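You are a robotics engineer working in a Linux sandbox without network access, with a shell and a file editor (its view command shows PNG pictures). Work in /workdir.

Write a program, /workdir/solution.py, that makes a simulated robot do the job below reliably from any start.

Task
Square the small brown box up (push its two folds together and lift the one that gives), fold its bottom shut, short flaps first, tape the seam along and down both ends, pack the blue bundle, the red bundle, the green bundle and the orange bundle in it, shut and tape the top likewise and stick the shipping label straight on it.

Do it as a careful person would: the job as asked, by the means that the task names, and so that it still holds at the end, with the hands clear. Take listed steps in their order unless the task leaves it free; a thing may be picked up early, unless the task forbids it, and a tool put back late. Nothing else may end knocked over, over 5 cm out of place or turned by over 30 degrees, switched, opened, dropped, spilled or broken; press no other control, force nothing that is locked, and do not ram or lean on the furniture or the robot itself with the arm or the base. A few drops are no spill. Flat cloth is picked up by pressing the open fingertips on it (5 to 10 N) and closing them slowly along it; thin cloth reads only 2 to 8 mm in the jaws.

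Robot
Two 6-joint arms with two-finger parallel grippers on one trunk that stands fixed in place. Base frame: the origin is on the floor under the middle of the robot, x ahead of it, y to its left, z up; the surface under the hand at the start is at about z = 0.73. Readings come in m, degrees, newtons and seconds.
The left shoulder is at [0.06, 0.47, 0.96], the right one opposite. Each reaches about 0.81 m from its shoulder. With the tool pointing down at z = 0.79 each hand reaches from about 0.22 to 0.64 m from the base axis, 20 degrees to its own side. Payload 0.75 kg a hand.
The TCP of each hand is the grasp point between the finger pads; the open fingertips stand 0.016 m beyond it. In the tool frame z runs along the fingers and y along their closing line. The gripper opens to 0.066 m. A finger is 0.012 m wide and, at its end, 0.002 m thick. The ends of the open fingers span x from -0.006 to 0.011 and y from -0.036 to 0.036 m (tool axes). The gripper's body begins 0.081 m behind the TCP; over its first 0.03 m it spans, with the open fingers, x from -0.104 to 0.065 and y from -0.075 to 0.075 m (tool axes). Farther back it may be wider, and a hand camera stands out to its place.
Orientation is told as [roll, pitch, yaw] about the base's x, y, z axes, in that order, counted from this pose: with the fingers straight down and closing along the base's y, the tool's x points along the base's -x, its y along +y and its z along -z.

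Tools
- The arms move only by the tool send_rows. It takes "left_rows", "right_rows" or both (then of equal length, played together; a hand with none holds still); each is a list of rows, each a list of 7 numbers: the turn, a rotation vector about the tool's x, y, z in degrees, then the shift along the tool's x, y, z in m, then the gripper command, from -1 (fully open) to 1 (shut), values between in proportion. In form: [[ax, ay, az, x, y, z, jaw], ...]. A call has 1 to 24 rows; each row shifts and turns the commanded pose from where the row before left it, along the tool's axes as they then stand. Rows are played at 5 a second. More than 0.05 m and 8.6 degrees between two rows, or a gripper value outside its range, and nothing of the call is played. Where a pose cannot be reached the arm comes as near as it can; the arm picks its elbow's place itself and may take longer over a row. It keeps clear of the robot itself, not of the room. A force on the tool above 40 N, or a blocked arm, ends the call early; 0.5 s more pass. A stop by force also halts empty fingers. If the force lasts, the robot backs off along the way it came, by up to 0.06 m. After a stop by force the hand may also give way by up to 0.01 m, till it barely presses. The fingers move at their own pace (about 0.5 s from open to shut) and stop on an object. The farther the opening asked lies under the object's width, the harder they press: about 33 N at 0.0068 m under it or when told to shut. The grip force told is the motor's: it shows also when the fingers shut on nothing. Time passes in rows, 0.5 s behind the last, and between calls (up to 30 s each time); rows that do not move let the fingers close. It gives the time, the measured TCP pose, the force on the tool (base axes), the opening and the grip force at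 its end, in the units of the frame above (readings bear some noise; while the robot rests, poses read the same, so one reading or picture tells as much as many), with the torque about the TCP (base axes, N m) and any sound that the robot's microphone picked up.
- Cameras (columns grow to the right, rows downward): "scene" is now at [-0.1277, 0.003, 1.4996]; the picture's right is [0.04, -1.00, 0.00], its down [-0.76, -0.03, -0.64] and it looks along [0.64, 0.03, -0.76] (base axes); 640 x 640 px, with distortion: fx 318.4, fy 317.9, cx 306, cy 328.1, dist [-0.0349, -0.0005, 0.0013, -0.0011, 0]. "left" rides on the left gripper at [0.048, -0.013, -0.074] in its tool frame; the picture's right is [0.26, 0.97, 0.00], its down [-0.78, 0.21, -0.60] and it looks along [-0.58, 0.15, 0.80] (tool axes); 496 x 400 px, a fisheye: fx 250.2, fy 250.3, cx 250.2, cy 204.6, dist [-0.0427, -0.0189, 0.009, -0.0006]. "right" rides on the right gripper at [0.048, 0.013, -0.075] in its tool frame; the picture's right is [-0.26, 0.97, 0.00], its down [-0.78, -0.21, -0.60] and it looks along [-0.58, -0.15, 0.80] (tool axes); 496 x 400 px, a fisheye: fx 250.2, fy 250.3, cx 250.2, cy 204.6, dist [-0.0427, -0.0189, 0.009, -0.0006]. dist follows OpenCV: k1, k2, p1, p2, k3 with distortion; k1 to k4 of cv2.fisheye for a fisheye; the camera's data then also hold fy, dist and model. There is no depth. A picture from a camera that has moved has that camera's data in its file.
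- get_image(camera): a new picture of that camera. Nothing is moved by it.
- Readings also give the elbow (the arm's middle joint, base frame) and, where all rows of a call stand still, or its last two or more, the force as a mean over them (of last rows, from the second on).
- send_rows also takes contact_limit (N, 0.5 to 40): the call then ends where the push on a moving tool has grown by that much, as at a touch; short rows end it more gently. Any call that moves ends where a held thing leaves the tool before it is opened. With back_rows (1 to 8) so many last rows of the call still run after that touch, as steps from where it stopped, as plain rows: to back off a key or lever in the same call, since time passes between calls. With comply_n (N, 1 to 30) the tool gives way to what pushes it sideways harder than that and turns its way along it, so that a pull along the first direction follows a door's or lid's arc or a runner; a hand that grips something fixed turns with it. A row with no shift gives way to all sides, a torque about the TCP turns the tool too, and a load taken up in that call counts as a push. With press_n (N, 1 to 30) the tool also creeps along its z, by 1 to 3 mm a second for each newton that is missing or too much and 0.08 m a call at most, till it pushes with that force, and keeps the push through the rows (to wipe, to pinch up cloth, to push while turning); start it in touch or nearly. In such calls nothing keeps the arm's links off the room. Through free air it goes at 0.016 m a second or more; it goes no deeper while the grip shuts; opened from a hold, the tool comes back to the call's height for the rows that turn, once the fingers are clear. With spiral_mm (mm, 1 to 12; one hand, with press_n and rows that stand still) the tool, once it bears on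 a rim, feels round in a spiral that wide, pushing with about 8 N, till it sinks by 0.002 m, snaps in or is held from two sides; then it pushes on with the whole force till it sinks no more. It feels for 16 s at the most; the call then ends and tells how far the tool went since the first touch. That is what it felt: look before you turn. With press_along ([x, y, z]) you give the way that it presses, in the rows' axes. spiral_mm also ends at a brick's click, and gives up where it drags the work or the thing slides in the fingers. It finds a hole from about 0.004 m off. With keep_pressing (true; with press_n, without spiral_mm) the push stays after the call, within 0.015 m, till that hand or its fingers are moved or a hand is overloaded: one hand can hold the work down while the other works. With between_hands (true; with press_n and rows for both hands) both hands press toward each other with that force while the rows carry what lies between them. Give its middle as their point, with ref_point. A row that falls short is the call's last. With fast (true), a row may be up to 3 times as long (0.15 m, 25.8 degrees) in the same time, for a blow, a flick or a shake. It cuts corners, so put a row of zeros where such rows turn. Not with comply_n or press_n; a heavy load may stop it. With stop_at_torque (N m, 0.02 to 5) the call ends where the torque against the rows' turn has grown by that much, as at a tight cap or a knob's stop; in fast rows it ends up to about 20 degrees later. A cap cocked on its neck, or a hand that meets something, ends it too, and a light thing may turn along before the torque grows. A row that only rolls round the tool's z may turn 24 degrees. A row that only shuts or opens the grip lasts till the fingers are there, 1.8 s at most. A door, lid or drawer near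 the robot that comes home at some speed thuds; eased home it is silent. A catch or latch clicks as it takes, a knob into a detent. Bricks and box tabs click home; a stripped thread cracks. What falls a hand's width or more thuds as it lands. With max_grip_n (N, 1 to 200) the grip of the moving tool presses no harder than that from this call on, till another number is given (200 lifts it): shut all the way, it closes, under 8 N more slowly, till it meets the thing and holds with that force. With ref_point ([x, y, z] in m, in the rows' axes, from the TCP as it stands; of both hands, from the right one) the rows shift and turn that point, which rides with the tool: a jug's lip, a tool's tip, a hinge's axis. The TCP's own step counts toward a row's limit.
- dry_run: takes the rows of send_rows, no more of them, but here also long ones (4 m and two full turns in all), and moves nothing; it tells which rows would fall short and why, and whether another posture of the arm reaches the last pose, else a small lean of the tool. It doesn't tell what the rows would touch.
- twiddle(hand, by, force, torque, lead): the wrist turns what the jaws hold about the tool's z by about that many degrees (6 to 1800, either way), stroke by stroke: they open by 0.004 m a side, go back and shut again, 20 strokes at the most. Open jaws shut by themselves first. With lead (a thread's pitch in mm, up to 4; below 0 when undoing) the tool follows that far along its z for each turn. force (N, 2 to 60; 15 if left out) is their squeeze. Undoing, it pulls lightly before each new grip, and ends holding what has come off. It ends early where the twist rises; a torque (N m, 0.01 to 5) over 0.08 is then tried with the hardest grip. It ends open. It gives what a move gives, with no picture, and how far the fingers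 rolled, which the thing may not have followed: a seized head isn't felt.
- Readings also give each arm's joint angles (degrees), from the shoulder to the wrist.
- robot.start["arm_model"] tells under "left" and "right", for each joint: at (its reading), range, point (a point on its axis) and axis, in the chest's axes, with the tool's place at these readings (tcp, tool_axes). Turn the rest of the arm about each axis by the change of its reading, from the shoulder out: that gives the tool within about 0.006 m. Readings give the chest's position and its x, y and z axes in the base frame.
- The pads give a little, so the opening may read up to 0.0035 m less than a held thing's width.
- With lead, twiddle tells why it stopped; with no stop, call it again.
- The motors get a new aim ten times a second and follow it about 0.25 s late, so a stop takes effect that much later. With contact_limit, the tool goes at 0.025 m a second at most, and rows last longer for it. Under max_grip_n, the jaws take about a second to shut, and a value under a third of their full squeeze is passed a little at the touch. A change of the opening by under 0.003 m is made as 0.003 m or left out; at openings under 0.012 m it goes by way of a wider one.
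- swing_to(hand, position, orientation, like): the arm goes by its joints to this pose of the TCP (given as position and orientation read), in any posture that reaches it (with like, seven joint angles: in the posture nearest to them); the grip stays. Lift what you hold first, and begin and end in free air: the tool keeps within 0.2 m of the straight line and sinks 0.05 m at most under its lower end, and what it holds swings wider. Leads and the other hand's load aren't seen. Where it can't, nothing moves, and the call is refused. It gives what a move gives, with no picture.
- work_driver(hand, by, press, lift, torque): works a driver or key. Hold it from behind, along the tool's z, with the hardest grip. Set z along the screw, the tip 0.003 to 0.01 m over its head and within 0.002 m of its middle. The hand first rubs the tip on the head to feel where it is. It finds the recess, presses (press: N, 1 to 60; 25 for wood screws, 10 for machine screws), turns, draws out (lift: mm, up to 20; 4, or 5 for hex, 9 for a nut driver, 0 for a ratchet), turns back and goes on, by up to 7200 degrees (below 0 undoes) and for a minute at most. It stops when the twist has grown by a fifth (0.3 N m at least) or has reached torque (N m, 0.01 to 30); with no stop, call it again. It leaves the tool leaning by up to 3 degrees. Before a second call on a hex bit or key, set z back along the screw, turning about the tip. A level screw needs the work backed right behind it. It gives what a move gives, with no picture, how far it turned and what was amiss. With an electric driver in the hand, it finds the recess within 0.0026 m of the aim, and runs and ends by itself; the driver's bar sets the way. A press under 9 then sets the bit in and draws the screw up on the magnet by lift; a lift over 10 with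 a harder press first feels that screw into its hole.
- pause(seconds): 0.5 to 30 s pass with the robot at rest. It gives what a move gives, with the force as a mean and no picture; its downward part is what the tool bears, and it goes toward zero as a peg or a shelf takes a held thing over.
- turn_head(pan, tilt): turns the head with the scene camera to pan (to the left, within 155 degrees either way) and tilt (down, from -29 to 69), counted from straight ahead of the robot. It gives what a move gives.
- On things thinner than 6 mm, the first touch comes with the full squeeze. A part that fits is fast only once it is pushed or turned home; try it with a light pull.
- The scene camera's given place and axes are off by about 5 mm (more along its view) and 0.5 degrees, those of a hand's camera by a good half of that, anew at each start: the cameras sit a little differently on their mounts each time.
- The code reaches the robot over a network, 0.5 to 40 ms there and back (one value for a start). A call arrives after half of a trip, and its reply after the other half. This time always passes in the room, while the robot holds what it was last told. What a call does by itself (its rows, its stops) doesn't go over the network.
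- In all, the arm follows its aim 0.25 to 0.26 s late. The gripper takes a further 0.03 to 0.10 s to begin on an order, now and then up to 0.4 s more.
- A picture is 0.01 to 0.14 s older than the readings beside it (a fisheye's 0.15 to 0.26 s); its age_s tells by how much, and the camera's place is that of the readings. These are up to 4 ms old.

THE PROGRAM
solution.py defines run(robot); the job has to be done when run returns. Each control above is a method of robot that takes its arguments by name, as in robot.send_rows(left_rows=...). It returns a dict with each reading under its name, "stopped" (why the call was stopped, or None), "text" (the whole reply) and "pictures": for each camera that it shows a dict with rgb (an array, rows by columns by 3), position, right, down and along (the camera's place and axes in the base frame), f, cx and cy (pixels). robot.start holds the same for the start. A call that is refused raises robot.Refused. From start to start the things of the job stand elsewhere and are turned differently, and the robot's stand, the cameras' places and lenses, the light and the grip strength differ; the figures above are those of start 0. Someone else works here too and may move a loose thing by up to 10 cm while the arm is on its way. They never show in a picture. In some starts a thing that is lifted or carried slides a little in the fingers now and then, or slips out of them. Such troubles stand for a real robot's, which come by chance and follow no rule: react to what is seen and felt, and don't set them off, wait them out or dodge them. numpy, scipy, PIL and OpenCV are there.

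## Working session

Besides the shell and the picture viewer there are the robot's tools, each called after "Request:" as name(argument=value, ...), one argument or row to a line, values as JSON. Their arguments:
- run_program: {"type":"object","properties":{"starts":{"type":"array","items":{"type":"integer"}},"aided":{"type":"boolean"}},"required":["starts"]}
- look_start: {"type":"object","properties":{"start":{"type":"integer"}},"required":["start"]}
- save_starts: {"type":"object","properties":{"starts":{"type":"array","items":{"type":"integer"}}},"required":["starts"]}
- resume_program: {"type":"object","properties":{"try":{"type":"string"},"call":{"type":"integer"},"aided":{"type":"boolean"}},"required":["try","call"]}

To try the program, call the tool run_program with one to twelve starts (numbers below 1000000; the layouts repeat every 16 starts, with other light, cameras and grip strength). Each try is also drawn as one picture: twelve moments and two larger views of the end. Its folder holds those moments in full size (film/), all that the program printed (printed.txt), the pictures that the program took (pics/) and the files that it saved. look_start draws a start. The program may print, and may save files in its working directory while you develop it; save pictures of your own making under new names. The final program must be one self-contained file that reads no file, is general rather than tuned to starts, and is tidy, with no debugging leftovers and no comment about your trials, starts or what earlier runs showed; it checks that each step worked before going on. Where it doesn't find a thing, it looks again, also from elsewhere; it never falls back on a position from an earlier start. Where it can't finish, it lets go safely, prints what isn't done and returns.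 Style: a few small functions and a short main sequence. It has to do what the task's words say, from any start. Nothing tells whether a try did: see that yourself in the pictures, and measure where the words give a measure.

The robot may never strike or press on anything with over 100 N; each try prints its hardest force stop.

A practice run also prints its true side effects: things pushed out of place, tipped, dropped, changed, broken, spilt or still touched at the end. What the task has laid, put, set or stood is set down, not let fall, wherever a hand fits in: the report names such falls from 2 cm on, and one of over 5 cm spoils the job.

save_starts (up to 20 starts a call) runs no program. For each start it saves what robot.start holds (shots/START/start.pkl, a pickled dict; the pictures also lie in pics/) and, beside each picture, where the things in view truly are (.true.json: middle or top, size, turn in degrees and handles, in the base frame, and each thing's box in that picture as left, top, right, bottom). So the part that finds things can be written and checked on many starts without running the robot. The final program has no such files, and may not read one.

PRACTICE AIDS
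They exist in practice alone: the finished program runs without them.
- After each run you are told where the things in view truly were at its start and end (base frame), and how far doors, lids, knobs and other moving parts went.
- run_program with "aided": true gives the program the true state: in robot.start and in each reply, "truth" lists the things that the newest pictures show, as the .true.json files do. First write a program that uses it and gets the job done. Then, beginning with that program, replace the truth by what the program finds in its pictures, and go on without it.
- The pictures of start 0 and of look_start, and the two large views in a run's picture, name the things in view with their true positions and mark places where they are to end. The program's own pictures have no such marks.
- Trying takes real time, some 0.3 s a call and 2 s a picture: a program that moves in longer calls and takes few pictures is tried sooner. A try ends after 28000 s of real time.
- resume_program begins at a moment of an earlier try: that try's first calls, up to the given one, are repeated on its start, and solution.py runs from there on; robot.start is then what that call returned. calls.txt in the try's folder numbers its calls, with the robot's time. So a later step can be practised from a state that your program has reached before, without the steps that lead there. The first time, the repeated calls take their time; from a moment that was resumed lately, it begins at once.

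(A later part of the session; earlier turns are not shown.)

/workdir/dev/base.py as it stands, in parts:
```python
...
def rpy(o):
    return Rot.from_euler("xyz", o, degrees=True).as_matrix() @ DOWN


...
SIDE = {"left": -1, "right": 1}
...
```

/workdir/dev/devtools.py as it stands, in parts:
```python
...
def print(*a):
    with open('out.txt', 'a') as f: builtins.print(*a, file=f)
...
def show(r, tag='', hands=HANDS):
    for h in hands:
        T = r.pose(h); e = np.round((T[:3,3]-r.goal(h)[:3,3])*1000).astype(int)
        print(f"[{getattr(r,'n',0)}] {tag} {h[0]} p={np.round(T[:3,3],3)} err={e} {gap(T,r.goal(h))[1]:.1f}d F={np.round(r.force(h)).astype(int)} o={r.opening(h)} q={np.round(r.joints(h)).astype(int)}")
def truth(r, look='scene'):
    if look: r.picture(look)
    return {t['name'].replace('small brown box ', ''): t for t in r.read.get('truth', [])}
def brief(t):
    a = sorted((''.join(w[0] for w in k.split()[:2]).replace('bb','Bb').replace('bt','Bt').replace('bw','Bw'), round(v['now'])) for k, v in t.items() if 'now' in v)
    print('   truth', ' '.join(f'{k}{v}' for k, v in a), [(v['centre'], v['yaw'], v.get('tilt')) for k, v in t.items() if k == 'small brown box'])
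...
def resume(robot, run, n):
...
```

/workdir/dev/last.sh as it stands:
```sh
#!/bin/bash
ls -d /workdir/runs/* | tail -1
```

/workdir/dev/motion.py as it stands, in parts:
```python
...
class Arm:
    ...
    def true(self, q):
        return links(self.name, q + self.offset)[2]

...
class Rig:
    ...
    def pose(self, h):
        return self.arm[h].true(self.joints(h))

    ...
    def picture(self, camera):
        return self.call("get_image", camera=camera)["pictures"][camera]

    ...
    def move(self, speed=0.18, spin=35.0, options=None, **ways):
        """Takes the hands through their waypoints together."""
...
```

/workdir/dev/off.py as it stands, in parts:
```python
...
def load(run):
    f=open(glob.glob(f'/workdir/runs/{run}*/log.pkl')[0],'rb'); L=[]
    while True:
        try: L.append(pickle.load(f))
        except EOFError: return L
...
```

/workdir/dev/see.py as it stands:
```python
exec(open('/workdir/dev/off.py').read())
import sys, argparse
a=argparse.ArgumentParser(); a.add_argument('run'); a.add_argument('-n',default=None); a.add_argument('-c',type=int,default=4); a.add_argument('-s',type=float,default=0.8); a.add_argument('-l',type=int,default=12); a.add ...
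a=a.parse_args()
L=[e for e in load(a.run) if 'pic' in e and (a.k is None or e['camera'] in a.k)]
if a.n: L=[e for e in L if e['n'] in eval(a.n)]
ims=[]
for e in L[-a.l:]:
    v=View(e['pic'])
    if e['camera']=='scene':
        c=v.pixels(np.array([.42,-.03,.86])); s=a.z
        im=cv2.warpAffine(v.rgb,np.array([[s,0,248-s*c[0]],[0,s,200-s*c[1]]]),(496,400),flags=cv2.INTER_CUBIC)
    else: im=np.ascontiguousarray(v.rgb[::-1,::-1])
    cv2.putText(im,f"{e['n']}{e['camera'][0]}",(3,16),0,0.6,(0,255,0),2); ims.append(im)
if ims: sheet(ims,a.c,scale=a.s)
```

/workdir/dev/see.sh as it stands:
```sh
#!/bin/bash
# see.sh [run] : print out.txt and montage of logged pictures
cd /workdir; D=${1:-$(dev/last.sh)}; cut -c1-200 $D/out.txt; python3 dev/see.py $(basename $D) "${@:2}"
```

```bash
cd /workdir; dev/see.sh "" -l 4 -k left,right
```

```text
[9]  l p=[0.43  0.092 0.758] err=[2 1 1] 0.3d F=[-6  8  3] o=0.066 q=[42 45 80 12 47 35]
[9]  r p=[ 0.431 -0.244  0.785] err=[3 0 2] 0.6d F=[ 4  2 -5] o=0.066 q=[ 26  29 106  20  40  11]
[10] table l p=[0.429 0.095 0.753] err=[ 1 -3  6] 0.6d F=[ 2 -2 12] o=0.0658 q=[41 45 83 15 44 31]
[10] table r p=[ 0.43  -0.246  0.754] err=[ 2 -1  6] 0.4d F=[-8 -5 15] o=0.066 q=[ 25  33 106  22  36   9]
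{'left': np.float64(0.729590703263799), 'right': np.float64(0.7303815170902694)}
   truth Bb0 Bt0 Bw178 fb0 ft0 lb0 lt0 lw2 [([0.445, 0.014, 0.732], -89.0, 0)]
[15] at l p=[0.428 0.099 0.756] err=[0 1 0] 0.1d F=[ 7 -6 -4] o=0.066 q=[41 44 84 15 44 31]
[15] at r p=[ 0.428 -0.244  0.761] err=[ 0 -1 -2] 0.3d F=[-6 -3  3] o=0.066 q=[ 26  33 106  21  37   9]
0.732590703263799 0.7393815170902694 2.0
[25]  l p=[0.431 0.087 0.754] err=[30 40 -2] 4.3d F=[-7 27 12] o=0.0661 q=[43 46 79 11 47 40]
[25]  r p=[ 0.426 -0.233  0.759] err=[ 21 -41  -4] 3.7d F=[ -4 -22  12] o=0.0661 q=[ 28  33 105  18  36  18]
   truth Bb0 Bt0 Bw178 fb0 ft0 lb0 lt0 lw2 [([0.446, 0.011, 0.733], -90.0, 1)]
[27]  l p=[0.431 0.086 0.754] err=[30 39 -2] 4.3d F=[-7 25 12] o=0.0661 q=[43 47 79 11 47 40]
[27]  r p=[ 0.422 -0.233  0.763] err=[ 17 -41 -11] 3.8d F=[  3 -18  -6] o=0.0661 q=[ 28  32 105  17  38  18]
[34] at l p=[0.427 0.095 0.755] err=[-1 -2  1] 0.6d F=[ 1 -1 -1] o=0.066 q=[42 45 83 15 44 31]
[34] at r p=[ 0.429 -0.242  0.761] err=[1 1 0] 0.4d F=[-4 -2  2] o=0.066 q=[ 26  33 106  22  37   9]
0.731090703263799 0.7373815170902694 2.0
[44]  l p=[0.431 0.087 0.751] err=[30 40 -3] 4.3d F=[-9 27 11] o=0.0661 q=[43 47 78 11 47 39]
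[44]  r p=[ 0.427 -0.232  0.757] err=[ 22 -40  -3] 3.9d F=[ -2 -22  10] o=0.0661 q=[ 28  33 105  18  36  17]
   truth Bb0 Bt0 Bw178 fb0 ft0 lb0 lt0 lw2 [([0.443, 0.011, 0.733], -91.0, 1)]
[46]  l p=[0.432 0.087 0.751] err=[31 40 -3] 4.3d F=[-8 26 11] o=0.0661 q=[43 47 78 11 47 39]
[46]  r p=[ 0.422 -0.232  0.762] err=[ 16 -40 -11] 3.8d F=[  3 -18  -6] o=0.0661 q=[ 29  33 105  17  38  18]
[53] at l p=[0.428 0.099 0.758] err=[0 1 1] 0.4d F=[ 0 -1  1] o=0.066 q=[41 44 83 15 44 32]
[53] at r p=[ 0.427 -0.244  0.761] err=[-1 -1  0] 0.2d F=[-1  0  0] o=0.066 q=[ 26  32 107  21  37   9]
0.733590703263799 0.7373815170902694 2.0
[63]  l p=[0.431 0.087 0.754] err=[30 40 -3] 4.4d F=[-10  27  13] o=0.0661 q=[43 47 79 11 47 40]
[63]  r p=[ 0.426 -0.232  0.758] err=[ 20 -41  -2] 3.9d F=[ -5 -24  12] o=0.0661 q=[ 28  33 105  18  37  18]
   truth Bb0 Bt0 Bw178 fb0 ft0 lb0 lt0 lw2 [([0.441, 0.011, 0.733], -92.0, 1)]
[65]  l p=[0.432 0.087 0.754] err=[31 40 -3] 4.3d F=[-8 27 13] o=0.0661 q=[43 47 78 11 47 40]
[65]  r p=[ 0.422 -0.232  0.762] err=[ 16 -40 -11] 4.0d F=[  2 -19  -6] o=0.0661 q=[ 29  33 105  17  38  19]
[72] at l p=[0.428 0.098 0.755] err=[0 1 0] 0.2d F=[-1  0  0] o=0.066 q=[41 44 83 15 44 31]
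[72] at r p=[ 0.429 -0.243  0.764] err=[1 0 1] 0.2d F=[ 6  3 -4] o=0.066 q=[ 26  32 106  21  37  10]
0.731590703263799 0.7403815170902694 2.0
[82]  l p=[0.43  0.088 0.752] err=[29 41 -3] 4.1d F=[-8 26 13] o=0.0661 q=[43 47 79 11 47 39]
[82]  r p=[ 0.426 -0.232  0.764] err=[ 21 -40   0] 3.4d F=[ -6 -25  12] o=0.0661 q=[ 28  32 106  17  37  18]
   truth Bb0 Bt0 Bw176 fb0 ft0 lb0 lt0 lw4 rb0 [([0.439, 0.011, 0.732], -92.0, 0)]
[84]  l p=[0.43  0.087 0.752] err=[29 40 -3] 4.1d F=[-9 25 12] o=0.0661 q=[43 47 79 11 47 39]
[84]  r p=[ 0.424 -0.231  0.768] err=[ 18 -39  -8] 3.5d F=[  6 -19  -6] o=0.0661 q=[ 29  32 105  17  38  19]
```

View /tmp/m.png

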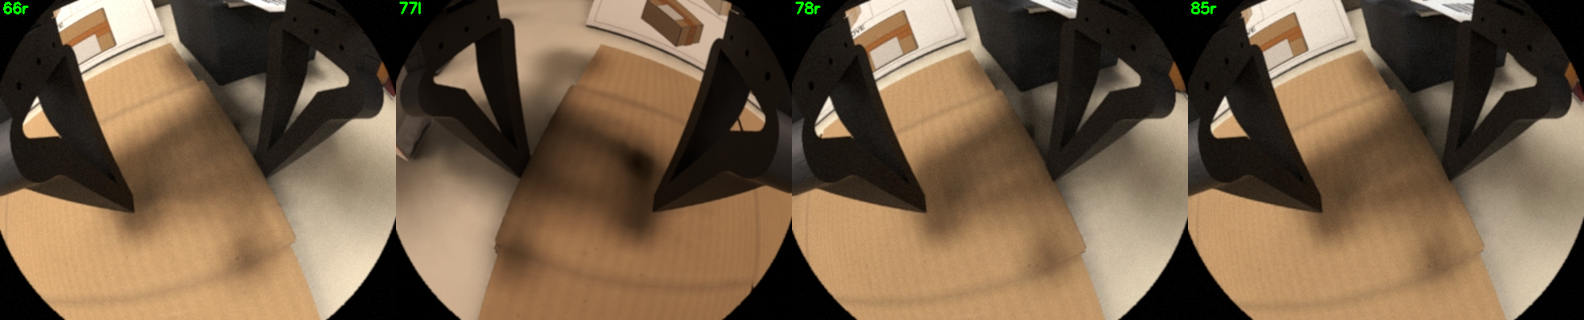

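```bash
cd /workdir && ls && ls dev runs && cat dev/base.py dev/motion.py
```

```text
__pycache__
dev
pics
runs
shots
solution.py
start0
dev:
base.py
build.sh
cam.py
devtools.py
e2.py
e3.py
e4.py
e5.py
e6.py
explore1.py
last.sh
mont.py
motion.py
off.py
see.py
see.sh
t_kin.py

runs:
002_start1
003_start15
003_start2
004_start2
005_start6
005_start9
006_start2
007_start2
008_start2
009_start2
010_start6
011_start15
012_start15
import numpy as np
import cv2
from scipy.spatial.transform import Rotation as Rot

HANDS = ("left", "right")
DOWN = np.diag([-1.0, 1.0, -1.0])
X, Y, Z = np.eye(3)


def unit(v):
    v = np.asarray(v, float)
    return v / np.linalg.norm(v)


def rot(axis, deg):
    return Rot.from_rotvec(unit(axis) * np.radians(deg)).as_matrix()


def pose(p=(0, 0, 0), R=None):
    T = np.eye(4)
    T[:3, 3] = p
    if R is not None:
        T[:3, :3] = R
    return T


def inv(T):
    return pose(-T[:3, :3].T @ T[:3, 3], T[:3, :3].T)


def at(T, p):
    return np.asarray(p, float) @ T[:3, :3].T + T[:3, 3]


def shifted(T, d):
    return pose(T[:3, 3] + d, T[:3, :3])


def rpy(o):
    return Rot.from_euler("xyz", o, degrees=True).as_matrix() @ DOWN


def angles(R):
    return Rot.from_matrix(R @ DOWN).as_euler("xyz", degrees=True)


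def rotvec(R):
    return Rot.from_matrix(R).as_rotvec()


def aim(z, x=None, y=None):
    """Tool axes with the fingers along z and the x or y axis as near as can be to the one given."""
    z = unit(z)
    x = np.cross(y, z) if x is None else np.asarray(x, float) - z * np.dot(x, z)
    x = unit(x)
    return np.column_stack([x, np.cross(z, x), z])


def blend(A, B, s):
    turn = Rot.from_rotvec(s * rotvec(A[:3, :3].T @ B[:3, :3])).as_matrix()
    return pose(A[:3, 3] + s * (B[:3, 3] - A[:3, 3]), A[:3, :3] @ turn)


def gap(A, B):
    return np.linalg.norm(A[:3, 3] - B[:3, 3]), np.degrees(np.linalg.norm(rotvec(A[:3, :3].T @ B[:3, :3])))


UPPER, FORE, HAND_LENGTH, KINK = np.hypot(0.3, 0.06), 0.3, 0.2, np.degrees(np.arctan2(0.06, 0.3))
LIMITS = np.array([[-175, 175], [-104, 70], [2, 178], [-175, 175], [-105, 126], [-175, 175]], float)
SIDE = {"left": -1, "right": 1}


def shoulder(h):
    return np.array([0.06, -0.47 * SIDE[h], 0.96])


def links(h, q):
    """Points and axes of the six joints, and the tool's pose, at these joint angles."""
    s = SIDE[h]
    R1 = rot(Z, s * q[0])
    R2 = R1 @ rot(Y, q[1])
    elbow = shoulder(h) + R2 @ [0.06, 0, 0.3]
    R3 = R2 @ rot(Y, q[2])
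    wrist = elbow + FORE * R3[:, 2]
    R4 = R3 @ rot(Z, s * q[3])
    R5 = R4 @ rot(Y, q[4])
    R6 = R5 @ rot(Z, s * q[5])
    points = np.array([shoulder(h), shoulder(h), elbow, wrist, wrist, wrist])
    axes = np.array([s * Z, R1[:, 1], R1[:, 1], s * R3[:, 2], R4[:, 1], s * R5[:, 2]])
    return points, axes, pose(wrist + HAND_LENGTH * R6[:, 2], R6)


def postures(h, T):
    """Joint angles with the elbow up that put the tool at T: the two ways of the wrist."""
    s = SIDE[h]
    w = T[:3, 3] - HAND_LENGTH * T[:3, 2] - shoulder(h)
    d = np.linalg.norm(w)
    c = (d * d - UPPER ** 2 - FORE ** 2) / (2 * UPPER * FORE)
    if abs(c) >= 1:
        return []
    bend = np.arccos(c)
    lean = np.arctan2(np.hypot(w[0], w[1]), w[2]) - np.arctan2(FORE * np.sin(bend), UPPER + FORE * c)
    q1, q2, q3 = np.degrees(np.arctan2(w[1], w[0])), np.degrees(lean) - KINK, np.degrees(bend) + KINK
    M = (rot(Z, q1) @ rot(Y, q2 + q3)).T @ T[:3, :3]
    a, b, g = np.degrees([np.arctan2(M[1, 2], M[0, 2]), np.arccos(np.clip(M[2, 2], -1, 1)), np.arctan2(M[2, 1], -M[2, 0])])
    return [np.array([s * q1, q2, q3, wrap(s * (a + k)), sign * b, wrap(s * (g + k))]) for k, sign in ((0, 1), (180, -1))]


def wrap(deg, period=360.0):
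    return (deg + period / 2) % period - period / 2


class Failed(Exception):
    """A step that could not be done."""


def weight(h, q):
    """The moment of the arm's own weight about each joint, in units of its own."""
    points, axes, T = links(h, q)
    masses = ((0.9, points[2], 1), (1.0, points[3], 2), (1.2, points[3] + 0.1 * T[:3, 2], 5))
    return sum(m * np.einsum("ij,ij->i", np.cross(c - points, -Z), axes) * (np.arange(6) <= last) for m, c, last in masses)


def lag(h, q, way):
    """How far each joint comes to rest behind its command, after moving this way."""
    g = weight(h, q)
    return way * np.array([0.3, 0.08 + 0.55 * abs(g[1]), 0.46, 0.17, 0.14, 0.28]) - g * [0, 1.03, 0.85, 4.2, 3.5, 0]


class Arm:
    def __init__(self, name):
        self.name = name
        self.jaw = -1.0
        self.way, self.trim, self.offset = np.zeros(6), np.zeros(6), np.zeros(6)
        self.q = self.goal = self.told = None

    def true(self, q):
        return links(self.name, q + self.offset)[2]

    def solve(self, T, near):
        found = postures(self.name, T)
        if not found:
            raise Failed(f"the {self.name} hand does not reach {np.round(T[:3, 3], 3)}")
        return min((q - self.offset for q in found), key=lambda q: np.abs(q - near).sum())

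    def row(self, T):
        """The row that takes the tool to T, with the joints' lag allowed for."""
        q = self.solve(T, self.q)
        self.way = np.clip(self.way + (q - self.q) / 0.2, -1, 1)
        told = links(self.name, q + lag(self.name, q, self.way) + self.trim)[2]
        step = inv(self.told) @ told
        self.q, self.goal, self.told = q, T, told
        return [*map(float, np.degrees(rotvec(step[:3, :3]))), *map(float, step[:3, 3]), float(self.jaw)]


class Rig:
    """The robot with what its hands were last told."""

    def __init__(self, robot):
        self.robot = robot
        self.read = dict(robot.start)
        self.arm = {h: Arm(h) for h in HANDS}

    def call(self, name, **args):
        reply = getattr(self.robot, name)(**args)
        if name != "dry_run":
            self.read.update(reply)
        return reply

    def reading(self, h):
        return pose(self.read[h + "_position"], rpy(self.read[h + "_orientation"]))

    def joints(self, h):
        coarse = np.delete(self.read[h + "_joint angles"], 2)
        fine = [q for q in postures(h, self.reading(h)) if np.abs(q - coarse).max() < 0.5]
        return fine[0] if fine else coarse

    def pose(self, h):
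        return self.arm[h].true(self.joints(h))

    def goal(self, h):
        return self.arm[h].goal

    def force(self, h):
        return np.array(self.read[h + "_contact_force"])

    def opening(self, h):
        return self.read[h + "_opening"]

    def picture(self, camera):
        return self.call("get_image", camera=camera)["pictures"][camera]

    def swing(self, h, T, near=None):
        """Goes to T by the joints, through free air; this also makes the commanded pose known."""
        arm = self.arm[h]
        q = arm.solve(T, self.joints(h) if near is None else near)
        arm.way, arm.trim = np.clip((q - self.joints(h)) / 2, -1, 1), np.zeros(6)
        arm.q, arm.goal, arm.told = q, T, links(h, q + lag(h, q, arm.way))[2]
        return self.call("swing_to", hand=h, position=arm.told[:3, 3].tolist(), orientation=angles(arm.told[:3, :3]).tolist(),
                         like=np.insert(q, 2, 0).tolist())["stopped"]

    def play(self, paths, **options):
        """Sends one row for each pose of the paths; tells why it stopped, if it did."""
        count = max(len(p) for p in paths.values())
        for first in range(0, count, 24):
            args, line = {}, {}
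            for h, path in paths.items():
                arm, args[h + "_rows"] = self.arm[h], []
                line[h] = [arm.told]
                for i in range(first, min(first + 24, count)):
                    args[h + "_rows"].append(arm.row(path[min(i, len(path) - 1)]))
                    line[h].append(arm.told)
            stopped = self.call("send_rows", **args, **options)["stopped"]
            if stopped:
                for h in paths:
                    self.halted(h, line[h] if "row's line" in stopped else None)
                return stopped
        return None

    def halted(self, h, line):
        arm, now = self.arm[h], self.reading(h)
        if line:
            marks = [blend(A, B, s) for A, B in zip(line, line[1:]) for s in np.linspace(0, 1, 40)]
            now = min(marks, key=lambda T: np.dot(gap(T, now), [1, 0.001]))
        arm.q, arm.goal, arm.told = self.joints(h), self.pose(h), now

    def move(self, speed=0.18, spin=35.0, options=None, **ways):
        """Takes the hands through their waypoints together."""
        ways = {h: [self.goal(h)] + (list(w) if isinstance(w, list) else [w]) for h, w in ways.items()}
        legs = max(len(w) for w in ways.values()) - 1
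        ways = {h: w + [w[-1]] * (legs + 1 - len(w)) for h, w in ways.items()}
        cost = [max(max(d / speed, a / spin) for d, a in (gap(w[i], w[i + 1]) for w in ways.values())) for i in range(legs)]
        clock = np.concatenate([[0], np.cumsum(np.maximum(cost, 1e-6))])
        count = max(1, int(np.ceil(clock[-1] * 5)))
        where = np.interp(np.linspace(0, clock[-1], count + 1)[1:], clock, np.arange(legs + 1))
        leg = np.minimum(where.astype(int), legs - 1)
        return self.play({h: [blend(w[i], w[i + 1], s - i) for i, s in zip(leg, where)] for h, w in ways.items()}, **(options or {}))

    def settle(self, *hands, within=0.0015, tries=3):
        """Trims the joints till the hands, in free air, rest at their goals."""
        for _ in range(tries):
            off = [h for h in hands if np.dot(gap(self.pose(h), self.goal(h)), [1, 0.001]) > within]
            if not off:
                return
            for h in off:
                arm = self.arm[h]
                miss = arm.q - self.joints(h)
                arm.way = np.where(np.abs(miss) > 0.12, np.clip(arm.way + np.sign(miss), -1, 1), arm.way)
                arm.trim = np.clip(arm.trim + 0.8 * miss, -3, 3)
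            self.play({h: [self.goal(h)] for h in off})

    def grip(self, h, jaw, **options):
        self.arm[h].jaw = jaw
        self.play({h: [self.goal(h)] * 2}, **options)
        return self.opening(h)
```

```bash
cd /workdir && cat dev/cam.py dev/devtools.py dev/e6.py dev/build.sh dev/see.py dev/see.sh dev/off.py
```

```text
class View:
    """A picture with its camera."""

    def __init__(self, shot, place=None):
        self.rgb = shot["rgb"]
        self.fisheye = shot["model"] == "fisheye"
        self.K = np.array([[shot["f"], 0, shot["cx"]], [0, shot["fy"], shot["cy"]], [0, 0, 1]])
        self.dist = np.array(shot["dist"], float)
        axes = Rot.from_matrix(np.column_stack([shot["right"], shot["down"], shot["along"]])).as_matrix()
        self.T = pose(shot["position"], axes) if place is None else place

    def pixels(self, points, T=None):
        c = at(inv(self.T if T is None else T), points)
        k = self.dist
        if self.fisheye:
            r = np.hypot(c[..., 0], c[..., 1]) + 1e-12
            t = np.minimum(np.arctan2(r, c[..., 2]), 1.45)
            s = t * (1 + k[0] * t ** 2 + k[1] * t ** 4 + k[2] * t ** 6 + k[3] * t ** 8) / r
            x, y = c[..., 0] * s, c[..., 1] * s
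        else:
            depth = np.maximum(c[..., 2], 0.5 * np.hypot(c[..., 0], c[..., 1]))
            u, v = c[..., 0] / depth, c[..., 1] / depth
            r = u * u + v * v
            s = 1 + k[0] * r + k[1] * r * r + k[4] * r ** 3
            x = u * s + 2 * k[2] * u * v + k[3] * (r + 2 * u * u)
            y = v * s + k[2] * (r + 2 * v * v) + 2 * k[3] * u * v
        return np.stack([x * self.K[0, 0] + self.K[0, 2], y * self.K[1, 1] + self.K[1, 2]], -1)

    def rays(self, pixels):
        undistort = cv2.fisheye.undistortPoints if self.fisheye else cv2.undistortPoints
        flat = undistort(np.asarray(pixels, float).reshape(-1, 1, 2), self.K, self.dist).reshape(-1, 2)
        d = np.column_stack([flat, np.ones(len(flat))]) @ self.T[:3, :3].T
        return d / np.linalg.norm(d, axis=1, keepdims=True)

    def on_plane(self, pixels, point, normal=Z):
        d, o = self.rays(pixels), self.T[:3, 3]
        return o + d * (np.dot(np.asarray(point) - o, normal) / (d @ normal))[:, None]

import pickle, os, time, sys, builtins, glob
np.set_printoptions(precision=4, suppress=True, linewidth=200)
def print(*a):
    with open('out.txt', 'a') as f: builtins.print(*a, file=f)
_call, _play = Rig.call, Rig.play
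def _dump(self):
    e = getattr(self, '_entry', None)
    if e is None: return
    e['arm'] = {h: dict(self.arm[h].__dict__) for h in HANDS}
    e['mem'] = pickle.dumps(getattr(self, 'mem', None))
    with open('log.pkl', 'ab') as f: pickle.dump(e, f)
    self._entry = None
def _logged(self, name, **args):
    reply = _call(self, name, **args)
    self.n = getattr(self, 'n', 0) + 1
    e = dict(n=self.n, name=name, args=args, read={k: v for k, v in self.read.items() if k not in ('pictures', 'arm_model')})
    if name == 'get_image': e['pic'] = reply['pictures'][args['camera']]; e['camera'] = args['camera']
    self._entry = e
    if reply['stopped']: print('   STOP', self.n, reply['stopped'][:95])
    if 'sound' in reply.get('text', '') or 'heard' in reply.get('text', ''): print('   SOUND', self.n, [l for l in reply['text'].split('\n') if 'sound' in l or 'heard' in l])
    if not (reply['stopped'] and name == 'send_rows'): _dump(self)
    return reply
def _played(self, *a, **k):
    out = _play(self, *a, **k); _dump(self); return out
Rig.call, Rig.play = _logged, _played
def show(r, tag='', hands=HANDS):
    for h in hands:
        T = r.pose(h); e = np.round((T[:3,3]-r.goal(h)[:3,3])*1000).astype(int)
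        print(f"[{getattr(r,'n',0)}] {tag} {h[0]} p={np.round(T[:3,3],3)} err={e} {gap(T,r.goal(h))[1]:.1f}d F={np.round(r.force(h)).astype(int)} o={r.opening(h)} q={np.round(r.joints(h)).astype(int)}")
def truth(r, look='scene'):
    if look: r.picture(look)
    return {t['name'].replace('small brown box ', ''): t for t in r.read.get('truth', [])}
def brief(t):
    a = sorted((''.join(w[0] for w in k.split()[:2]).replace('bb','Bb').replace('bt','Bt').replace('bw','Bw'), round(v['now'])) for k, v in t.items() if 'now' in v)
    print('   truth', ' '.join(f'{k}{v}' for k, v in a), [(v['centre'], v['yaw'], v.get('tilt')) for k, v in t.items() if k == 'small brown box'])
def P(p, o=(0, 0, 0)): return pose(p, rpy(o))
def tip(p, R): return pose(np.asarray(p, float) - 0.016 * R[:, 2], R)
def resume(robot, run, n):
    r = Rig(robot)
    f = open(glob.glob(f'/workdir/runs/{run}*/log.pkl')[0], 'rb')
    while True:
        e = pickle.load(f)
        with open('log.pkl', 'ab') as g: pickle.dump({k: v for k, v in e.items() if k != 'pic'}, g)
        if e['n'] == n: break
    for h in HANDS: r.arm[h].__dict__.update(e['arm'][h])
    r.n, r.mem = n, pickle.loads(e['mem'])
    r.read = {**e['read'], **robot.start}
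    return r
def begin(robot):
    r = Rig(robot)
    for h in HANDS: r.swing(h, P([0.33, -0.33 * SIDE[h], 1.05]))
    return r
def lean(h, a, b=0):
    s = SIDE[h]; return rot(Y, b) @ aim([0, s*np.sin(np.radians(a)), -np.cos(np.radians(a))], x=[0, -s, 0])
HK=lambda h: np.array([0.003,-SIDE[h]*0.033,0.016])
def hook(h, p, a=14):
    s=SIDE[h]; R=rpy([s*a,0,0])
    return pose(np.array(p)-R@HK(h),R)
def run(robot):
    r = begin(robot)
    x=0.425; yl=0.132; yr=-0.253
    r.move(left=hook('left',[x,yl+0.008,0.9],10), right=hook('right',[x,yr-0.02,0.85],14))
    r.move(left=hook('left',[x,yl+0.008,0.76],10), right=hook('right',[x,yr-0.02,0.76]),speed=0.1); r.settle(*HANDS)
    r.move(left=hook('left',[x,yl+0.008,0.735],10),speed=0.03); r.move(left=hook('left',[x,yl-0.012,0.735],12),speed=0.03); show(r)
    yl-=0.012; yr-=0.012
    r.move(left=hook('left',[x,yl+0.006,0.724],14), right=hook('right',[x,yr-0.008,0.724]),speed=0.02); show(r,'table')
    z0={h:at(r.pose(h),HK(h))[2] for h in HANDS}; print(z0); brief(truth(r))
    for zl,zr in [(0.003,0.009),(0.0015,0.007),(0.004,0.007),(0.002,0.010)]:
        zl+=z0['left']; zr+=z0['right']
        r.move(left=hook('left',[x,yl+0.006,zl]), right=hook('right',[x,yr-0.006,zr]),speed=0.03); r.settle(*HANDS,within=0.001); show(r,'at')
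        for d in [0.002,0.015,0.03,0.045]:
            r.move(left=hook('left',[x-0.6*d,yl-d,zl]), right=hook('right',[x-0.5*d,yr+d,zr]),speed=0.03)
            t=truth(r); 
            if d==0.015: r.picture('left'); r.picture('right')
            if t['left wall']['now']>2.05: brief(t); show(r); 
            if t['left wall']['now']>4: break
        print(zl,zr,t['left wall']['now']); show(r)
        r.move(right=shifted(r.goal('right'),[0,0,0.012]),speed=0.02); t=truth(r); brief(t); show(r)
        r.picture('right')
        if t['left wall']['now']>4: break
        r.move(right=shifted(r.goal('right'),[0,0,-0.012]),speed=0.02)
        r.move(left=hook('left',[x,yl+0.006,zl]), right=hook('right',[x,yr-0.006,zr]),speed=0.03)
#!/bin/bash
# usage: build.sh part1 part2 ... (names in dev/)
cd /workdir/dev; cat $(for p in "$@"; do echo $p.py; done) > ../solution.py; python3 -m py_compile ../solution.py
exec(open('/workdir/dev/off.py').read())
import sys, argparse
a=argparse.ArgumentParser(); a.add_argument('run'); a.add_argument('-n',default=None); a.add_argument('-c',type=int,default=4); a.add_argument('-s',type=float,default=0.8); a.add_argument('-l',type=int,default=12); a.add_argument('-k',default=None); a.add_argument('-z',type=float,default=1.6)
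a=a.parse_args()
L=[e for e in load(a.run) if 'pic' in e and (a.k is None or e['camera'] in a.k)]
if a.n: L=[e for e in L if e['n'] in eval(a.n)]
ims=[]
for e in L[-a.l:]:
    v=View(e['pic'])
    if e['camera']=='scene':
        c=v.pixels(np.array([.42,-.03,.86])); s=a.z
        im=cv2.warpAffine(v.rgb,np.array([[s,0,248-s*c[0]],[0,s,200-s*c[1]]]),(496,400),flags=cv2.INTER_CUBIC)
    else: im=np.ascontiguousarray(v.rgb[::-1,::-1])
    cv2.putText(im,f"{e['n']}{e['camera'][0]}",(3,16),0,0.6,(0,255,0),2); ims.append(im)
if ims: sheet(ims,a.c,scale=a.s)
#!/bin/bash
# see.sh [run] : print out.txt and montage of logged pictures
cd /workdir; D=${1:-$(dev/last.sh)}; cut -c1-200 $D/out.txt; python3 dev/see.py $(basename $D) "${@:2}"
# offline helpers
for _p in ['base','cam']: exec(open(f'/workdir/dev/{_p}.py').read())
import pickle, glob
from PIL import Image
np.set_printoptions(precision=4, suppress=True, linewidth=200)
def load(run):
    f=open(glob.glob(f'/workdir/runs/{run}*/log.pkl')[0],'rb'); L=[]
    while True:
        try: L.append(pickle.load(f))
        except EOFError: return L
def sheet(ims,cols=3,out='/tmp/m.png',scale=1):
    ims=[Image.fromarray(np.ascontiguousarray(i)) for i in ims]
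    ims=[i.resize((int(i.width*scale),int(i.height*scale)),Image.LANCZOS) for i in ims] if scale!=1 else ims
    w=max(i.width for i in ims);h=max(i.height for i in ims)
    W=Image.new('RGB',(w*min(cols,len(ims)),h*((len(ims)+cols-1)//cols)))
    for k,i in enumerate(ims): W.paste(i,((k%cols)*w,(k//cols)*h))
    W.save(out)
def draw(v,segs,im=None,col=(0,255,0),T=None,up=1):
    if im is None: im=cv2.resize(v.rgb,None,fx=up,fy=up,interpolation=cv2.INTER_CUBIC)
    for a,b in segs:
        px=v.pixels(np.linspace(a,b,20),T)
        cv2.polylines(im,[np.round(((px+0.5)*up-0.5)*16).astype(np.int32)],False,col,1,cv2.LINE_AA,4)
    return im
def flat_segs(c):
    x,y=c
    S=[]
    def rect(x0,x1,y0,y1,z): 
        p=[(x+x0,y+y0,z),(x+x1,y+y0,z),(x+x1,y+y1,z),(x+x0,y+y1,z)]
        S.extend((p[i],p[(i+1)%4]) for i in range(4))
    rect(-.143,.143,-.275,-.055,.743); rect(-.139,.139,-.055,.11,.742)
    S.append(((x-.061,y-.275,.743),(x-.061,y-.055,.743))); S.append(((x+.061,y-.275,.743),(x+.061,y-.055,.743)))
    return S
```

View /workdir/start0/pics/000_scene.png

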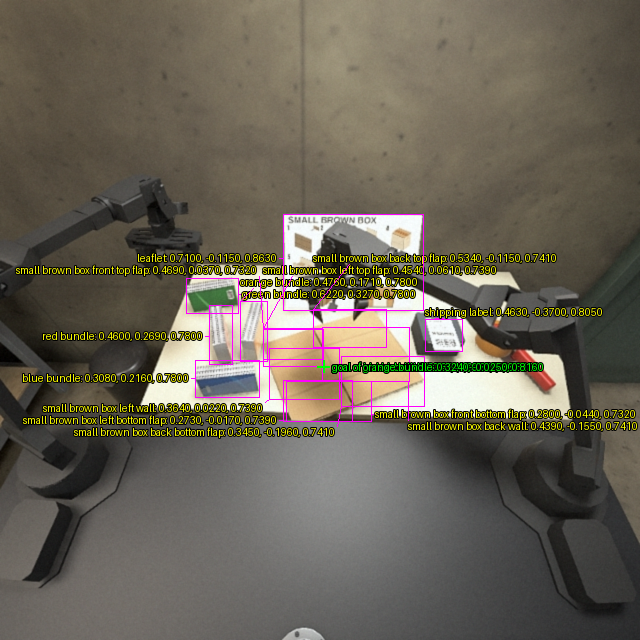

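```bash
cd /workdir && tail -22 runs/012_start15/out.txt; tail -12 runs/012_start15/calls.txt | cut -c1-150; python3 -c "
import json,glob
for f in sorted(glob.glob('shots/15/pics/*scene.true.json')):
    d=json.load(open(f))
    for t in (d if isinstance(d,list) else d.get('things',d)): print(t)
"
```

```text
0.731090703263799 0.7373815170902694 2.0
[44]  l p=[0.431 0.087 0.751] err=[30 40 -3] 4.3d F=[-9 27 11] o=0.0661 q=[43 47 78 11 47 39]
[44]  r p=[ 0.427 -0.232  0.757] err=[ 22 -40  -3] 3.9d F=[ -2 -22  10] o=0.0661 q=[ 28  33 105  18  36  17]
   truth Bb0 Bt0 Bw178 fb0 ft0 lb0 lt0 lw2 [([0.443, 0.011, 0.733], -91.0, 1)]
[46]  l p=[0.432 0.087 0.751] err=[31 40 -3] 4.3d F=[-8 26 11] o=0.0661 q=[43 47 78 11 47 39]
[46]  r p=[ 0.422 -0.232  0.762] err=[ 16 -40 -11] 3.8d F=[  3 -18  -6] o=0.0661 q=[ 29  33 105  17  38  18]
[53] at l p=[0.428 0.099 0.758] err=[0 1 1] 0.4d F=[ 0 -1  1] o=0.066 q=[41 44 83 15 44 32]
[53] at r p=[ 0.427 -0.244  0.761] err=[-1 -1  0] 0.2d F=[-1  0  0] o=0.066 q=[ 26  32 107  21  37   9]
0.733590703263799 0.7373815170902694 2.0
[63]  l p=[0.431 0.087 0.754] err=[30 40 -3] 4.4d F=[-10  27  13] o=0.0661 q=[43 47 79 11 47 40]
[63]  r p=[ 0.426 -0.232  0.758] err=[ 20 -41  -2] 3.9d F=[ -5 -24  12] o=0.0661 q=[ 28  33 105  18  37  18]
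   truth Bb0 Bt0 Bw178 fb0 ft0 lb0 lt0 lw2 [([0.441, 0.011, 0.733], -92.0, 1)]
[65]  l p=[0.432 0.087 0.754] err=[31 40 -3] 4.3d F=[-8 27 13] o=0.0661 q=[43 47 78 11 47 40]
[65]  r p=[ 0.422 -0.232  0.762] err=[ 16 -40 -11] 4.0d F=[  2 -19  -6] o=0.0661 q=[ 29  33 105  17  38  19]
[72] at l p=[0.428 0.098 0.755] err=[0 1 0] 0.2d F=[-1  0  0] o=0.066 q=[41 44 83 15 44 31]
[72] at r p=[ 0.429 -0.243  0.764] err=[1 0 1] 0.2d F=[ 6  3 -4] o=0.066 q=[ 26  32 106  21  37  10]
0.731590703263799 0.7403815170902694 2.0
[82]  l p=[0.43  0.088 0.752] err=[29 41 -3] 4.1d F=[-8 26 13] o=0.0661 q=[43 47 79 11 47 39]
[82]  r p=[ 0.426 -0.232  0.764] err=[ 21 -40   0] 3.4d F=[ -6 -25  12] o=0.0661 q=[ 28  32 106  17  37  18]
   truth Bb0 Bt0 Bw176 fb0 ft0 lb0 lt0 lw4 rb0 [([0.439, 0.011, 0.732], -92.0, 0)]
[84]  l p=[0.43  0.087 0.752] err=[29 40 -3] 4.1d F=[-9 25 12] o=0.0661 q=[43 47 79 11 47 39]
[84]  r p=[ 0.424 -0.231  0.768] err=[ 18 -39  -8] 3.5d F=[  6 -19  -6] o=0.0661 q=[ 29  32 105  17  38  19]
76 59.1 s get_image
77 59.1 s get_image
78 59.1 s get_image
79 60.3 s send_rows
80 60.3 s get_image
81 61.4 s send_rows
82 61.4 s get_image
83 62.8 s send_rows
84 62.8 s get_image
85 62.8 s get_image
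86 64.2 s send_rows
87 66.7 s send_rows
{'name': 'small brown box', 'centre': [0.446, 0.022, 0.732], 'size': [0.22, 0.121, 0.004], 'yaw': -90.0, 'tilt': 0, 'foot_top_z': [0.73, 0.733]}
{'name': 'blue bundle', 'centre': [0.291, 0.351, 0.78], 'size': [0.147, 0.037, 0.1], 'yaw': -101.0, 'tilt': 0, 'foot_top_z': [0.73, 0.83], 'box': [158, 358, 223, 402]}
{'name': 'small brown box inside', 'top': [0.391, 0.022, 0.816], 'size': [0.208, 0.153], 'yaw': -90.0}
{'name': 'red bundle', 'centre': [0.411, 0.281, 0.78], 'size': [0.147, 0.037, 0.1], 'yaw': -86.0, 'tilt': 0, 'foot_top_z': [0.73, 0.83], 'box': [197, 331, 256, 363]}
{'name': 'green bundle', 'centre': [0.484, 0.33, 0.78], 'size': [0.147, 0.037, 0.1], 'yaw': -79.0, 'tilt': 0, 'foot_top_z': [0.73, 0.83], 'box': [190, 310, 246, 342]}
{'name': 'orange bundle', 'centre': [0.586, 0.354, 0.78], 'size': [0.147, 0.037, 0.1], 'yaw': 112.0, 'tilt': 0, 'foot_top_z': [0.73, 0.83], 'box': [194, 284, 246, 314]}
{'name': 'shipping label', 'centre': [0.521, -0.34, 0.805], 'size': [0.076, 0.114, 0.0], 'yaw': -90.0, 'tilt': 0, 'foot_top_z': [0.804, 0.806], 'box': [428, 316, 454, 346]}
{'name': 'small brown box left bottom flap', 'centre': [0.347, 0.05, 0.739], 'handles': [[0.314, 0.024, 0.739]], 'moves': 'turns', 'axis': [0.0, -1.0, 0.03], 'pivot': [0.389, 0.05, 0.739], 'now': 0.0, 'shut_open': [90.0, 0.0], 'box': [275, 367, 335, 397]}
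{'name': 'small brown box front bottom flap', 'centre': [0.343, 0.022, 0.732], 'handles': [[0.31, 0.058, 0.732]], 'moves': 'turns', 'axis': [0.0, 1.0, 0.0], 'pivot': [0.385, 0.022, 0.732], 'now': 0.0, 'shut_open': [90.0, 0.0], 'box': [275, 373, 354, 401]}
{'name': 'small brown box left wall', 'centre': [0.446, 0.05, 0.739], 'moves': 'turns', 'axis': [-1.0, 0.0, 0.0], 'pivot': [0.446, -0.032, 0.74], 'now': 2.0, 'shut_open': [90.0, 0.0], 'box': [279, 337, 337, 370]}
{'name': 'small brown box back bottom flap', 'centre': [0.343, -0.142, 0.741], 'handles': [[0.31, -0.178, 0.741]], 'moves': 'turns', 'axis': [0.0, -1.0, 0.0], 'pivot': [0.385, -0.142, 0.741], 'now': 0.0, 'shut_open': [90.0, 0.0], 'box': [336, 371, 417, 405]}
{'name': 'small brown box back wall', 'centre': [0.446, -0.142, 0.741], 'moves': 'turns', 'axis': [-1.0, 0.0, 0.0], 'pivot': [0.446, -0.252, 0.739], 'now': 178.0, 'shut_open': [90.0, 0.0], 'box': [335, 338, 414, 379]}
{'name': 'small brown box left top flap', 'centre': [0.545, 0.05, 0.739], 'handles': [[0.578, 0.05, 0.739]], 'moves': 'turns', 'axis': [0.0, 1.0, -0.03], 'pivot': [0.503, 0.05, 0.739], 'now': 0.0, 'shut_open': [90.0, 0.0], 'box': [285, 318, 337, 339]}
{'name': 'small brown box front top flap', 'centre': [0.549, 0.022, 0.732], 'handles': [[0.582, 0.022, 0.732]], 'moves': 'turns', 'axis': [0.0, -1.0, 0.0], 'pivot': [0.507, 0.022, 0.732], 'now': 0.0, 'shut_open': [90.0, 0.0], 'box': [337, 321, 339, 338]}
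{'name': 'small brown box back top flap', 'centre': [0.549, -0.142, 0.741], 'handles': [[0.582, -0.142, 0.741]], 'moves': 'turns', 'axis': [0.0, 1.0, 0.0], 'pivot': [0.507, -0.142, 0.741], 'now': 0.0, 'shut_open': [90.0, 0.0], 'box': [339, 320, 408, 344]}
{'name': 'leaflet', 'centre': [0.735, -0.06, 0.863], 'size': [0.42, 0.193, 0.265], 'yaw': -90.0, 'tilt': 0, 'foot_top_z': [0.73, 0.995], 'box': [285, 214, 425, 316]}
```

```bash
cd /workdir && cat > dev/e7.py <<'EOF'
def hook(h, p, a=14, half=0.033):
    s=SIDE[h]; R=rpy([s*a,0,0])
    return pose(np.array(p)-R@np.array([0.003,-s*half,0.016]),R)
def walls(t): return t['left wall']['now'] if 'left wall' in t else 180-t['back wall']['now']
def run(robot):
    r = resume(robot,'012',84)
    x=0.425; yl=0.120; yr=-0.265; zl=0.7316; zr=0.7404
    def go(th,push,roll,half=0.033,rr=14):
        c,s=np.cos(np.radians(th)),np.sin(np.radians(th))
        r.arm['left'].jaw=1-2*half/0.033
        r.move(left=hook('left',[x-0.6*push,yl-push,zl],roll,half), right=hook('right',[x-0.5*push,yr+push+0.165*(1-c),zr+0.165*s],rr),speed=0.04)
        t=truth(r); print(th,walls(t)); brief(t); show(r)
    go(7,0.035,18); go(11,0.022,22); go(15,0.015,25); r.picture('right')
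    go(18,0.012,25,0.022); go(20,0.012,22,0.011); go(22,0.012,20,0.0); go(30,0.010,20,0); go(40,0.008,20,0);r.picture('right'); go(50,0.008,20,0)
    go(60,0.006,22,0); r.picture('right')
    go(50,0.0,22,0); go(40,0.0,22,0); go(30,-0.005,22,0)
EOF
dev/build.sh base motion devtools e7
```

```text
(no output)
```

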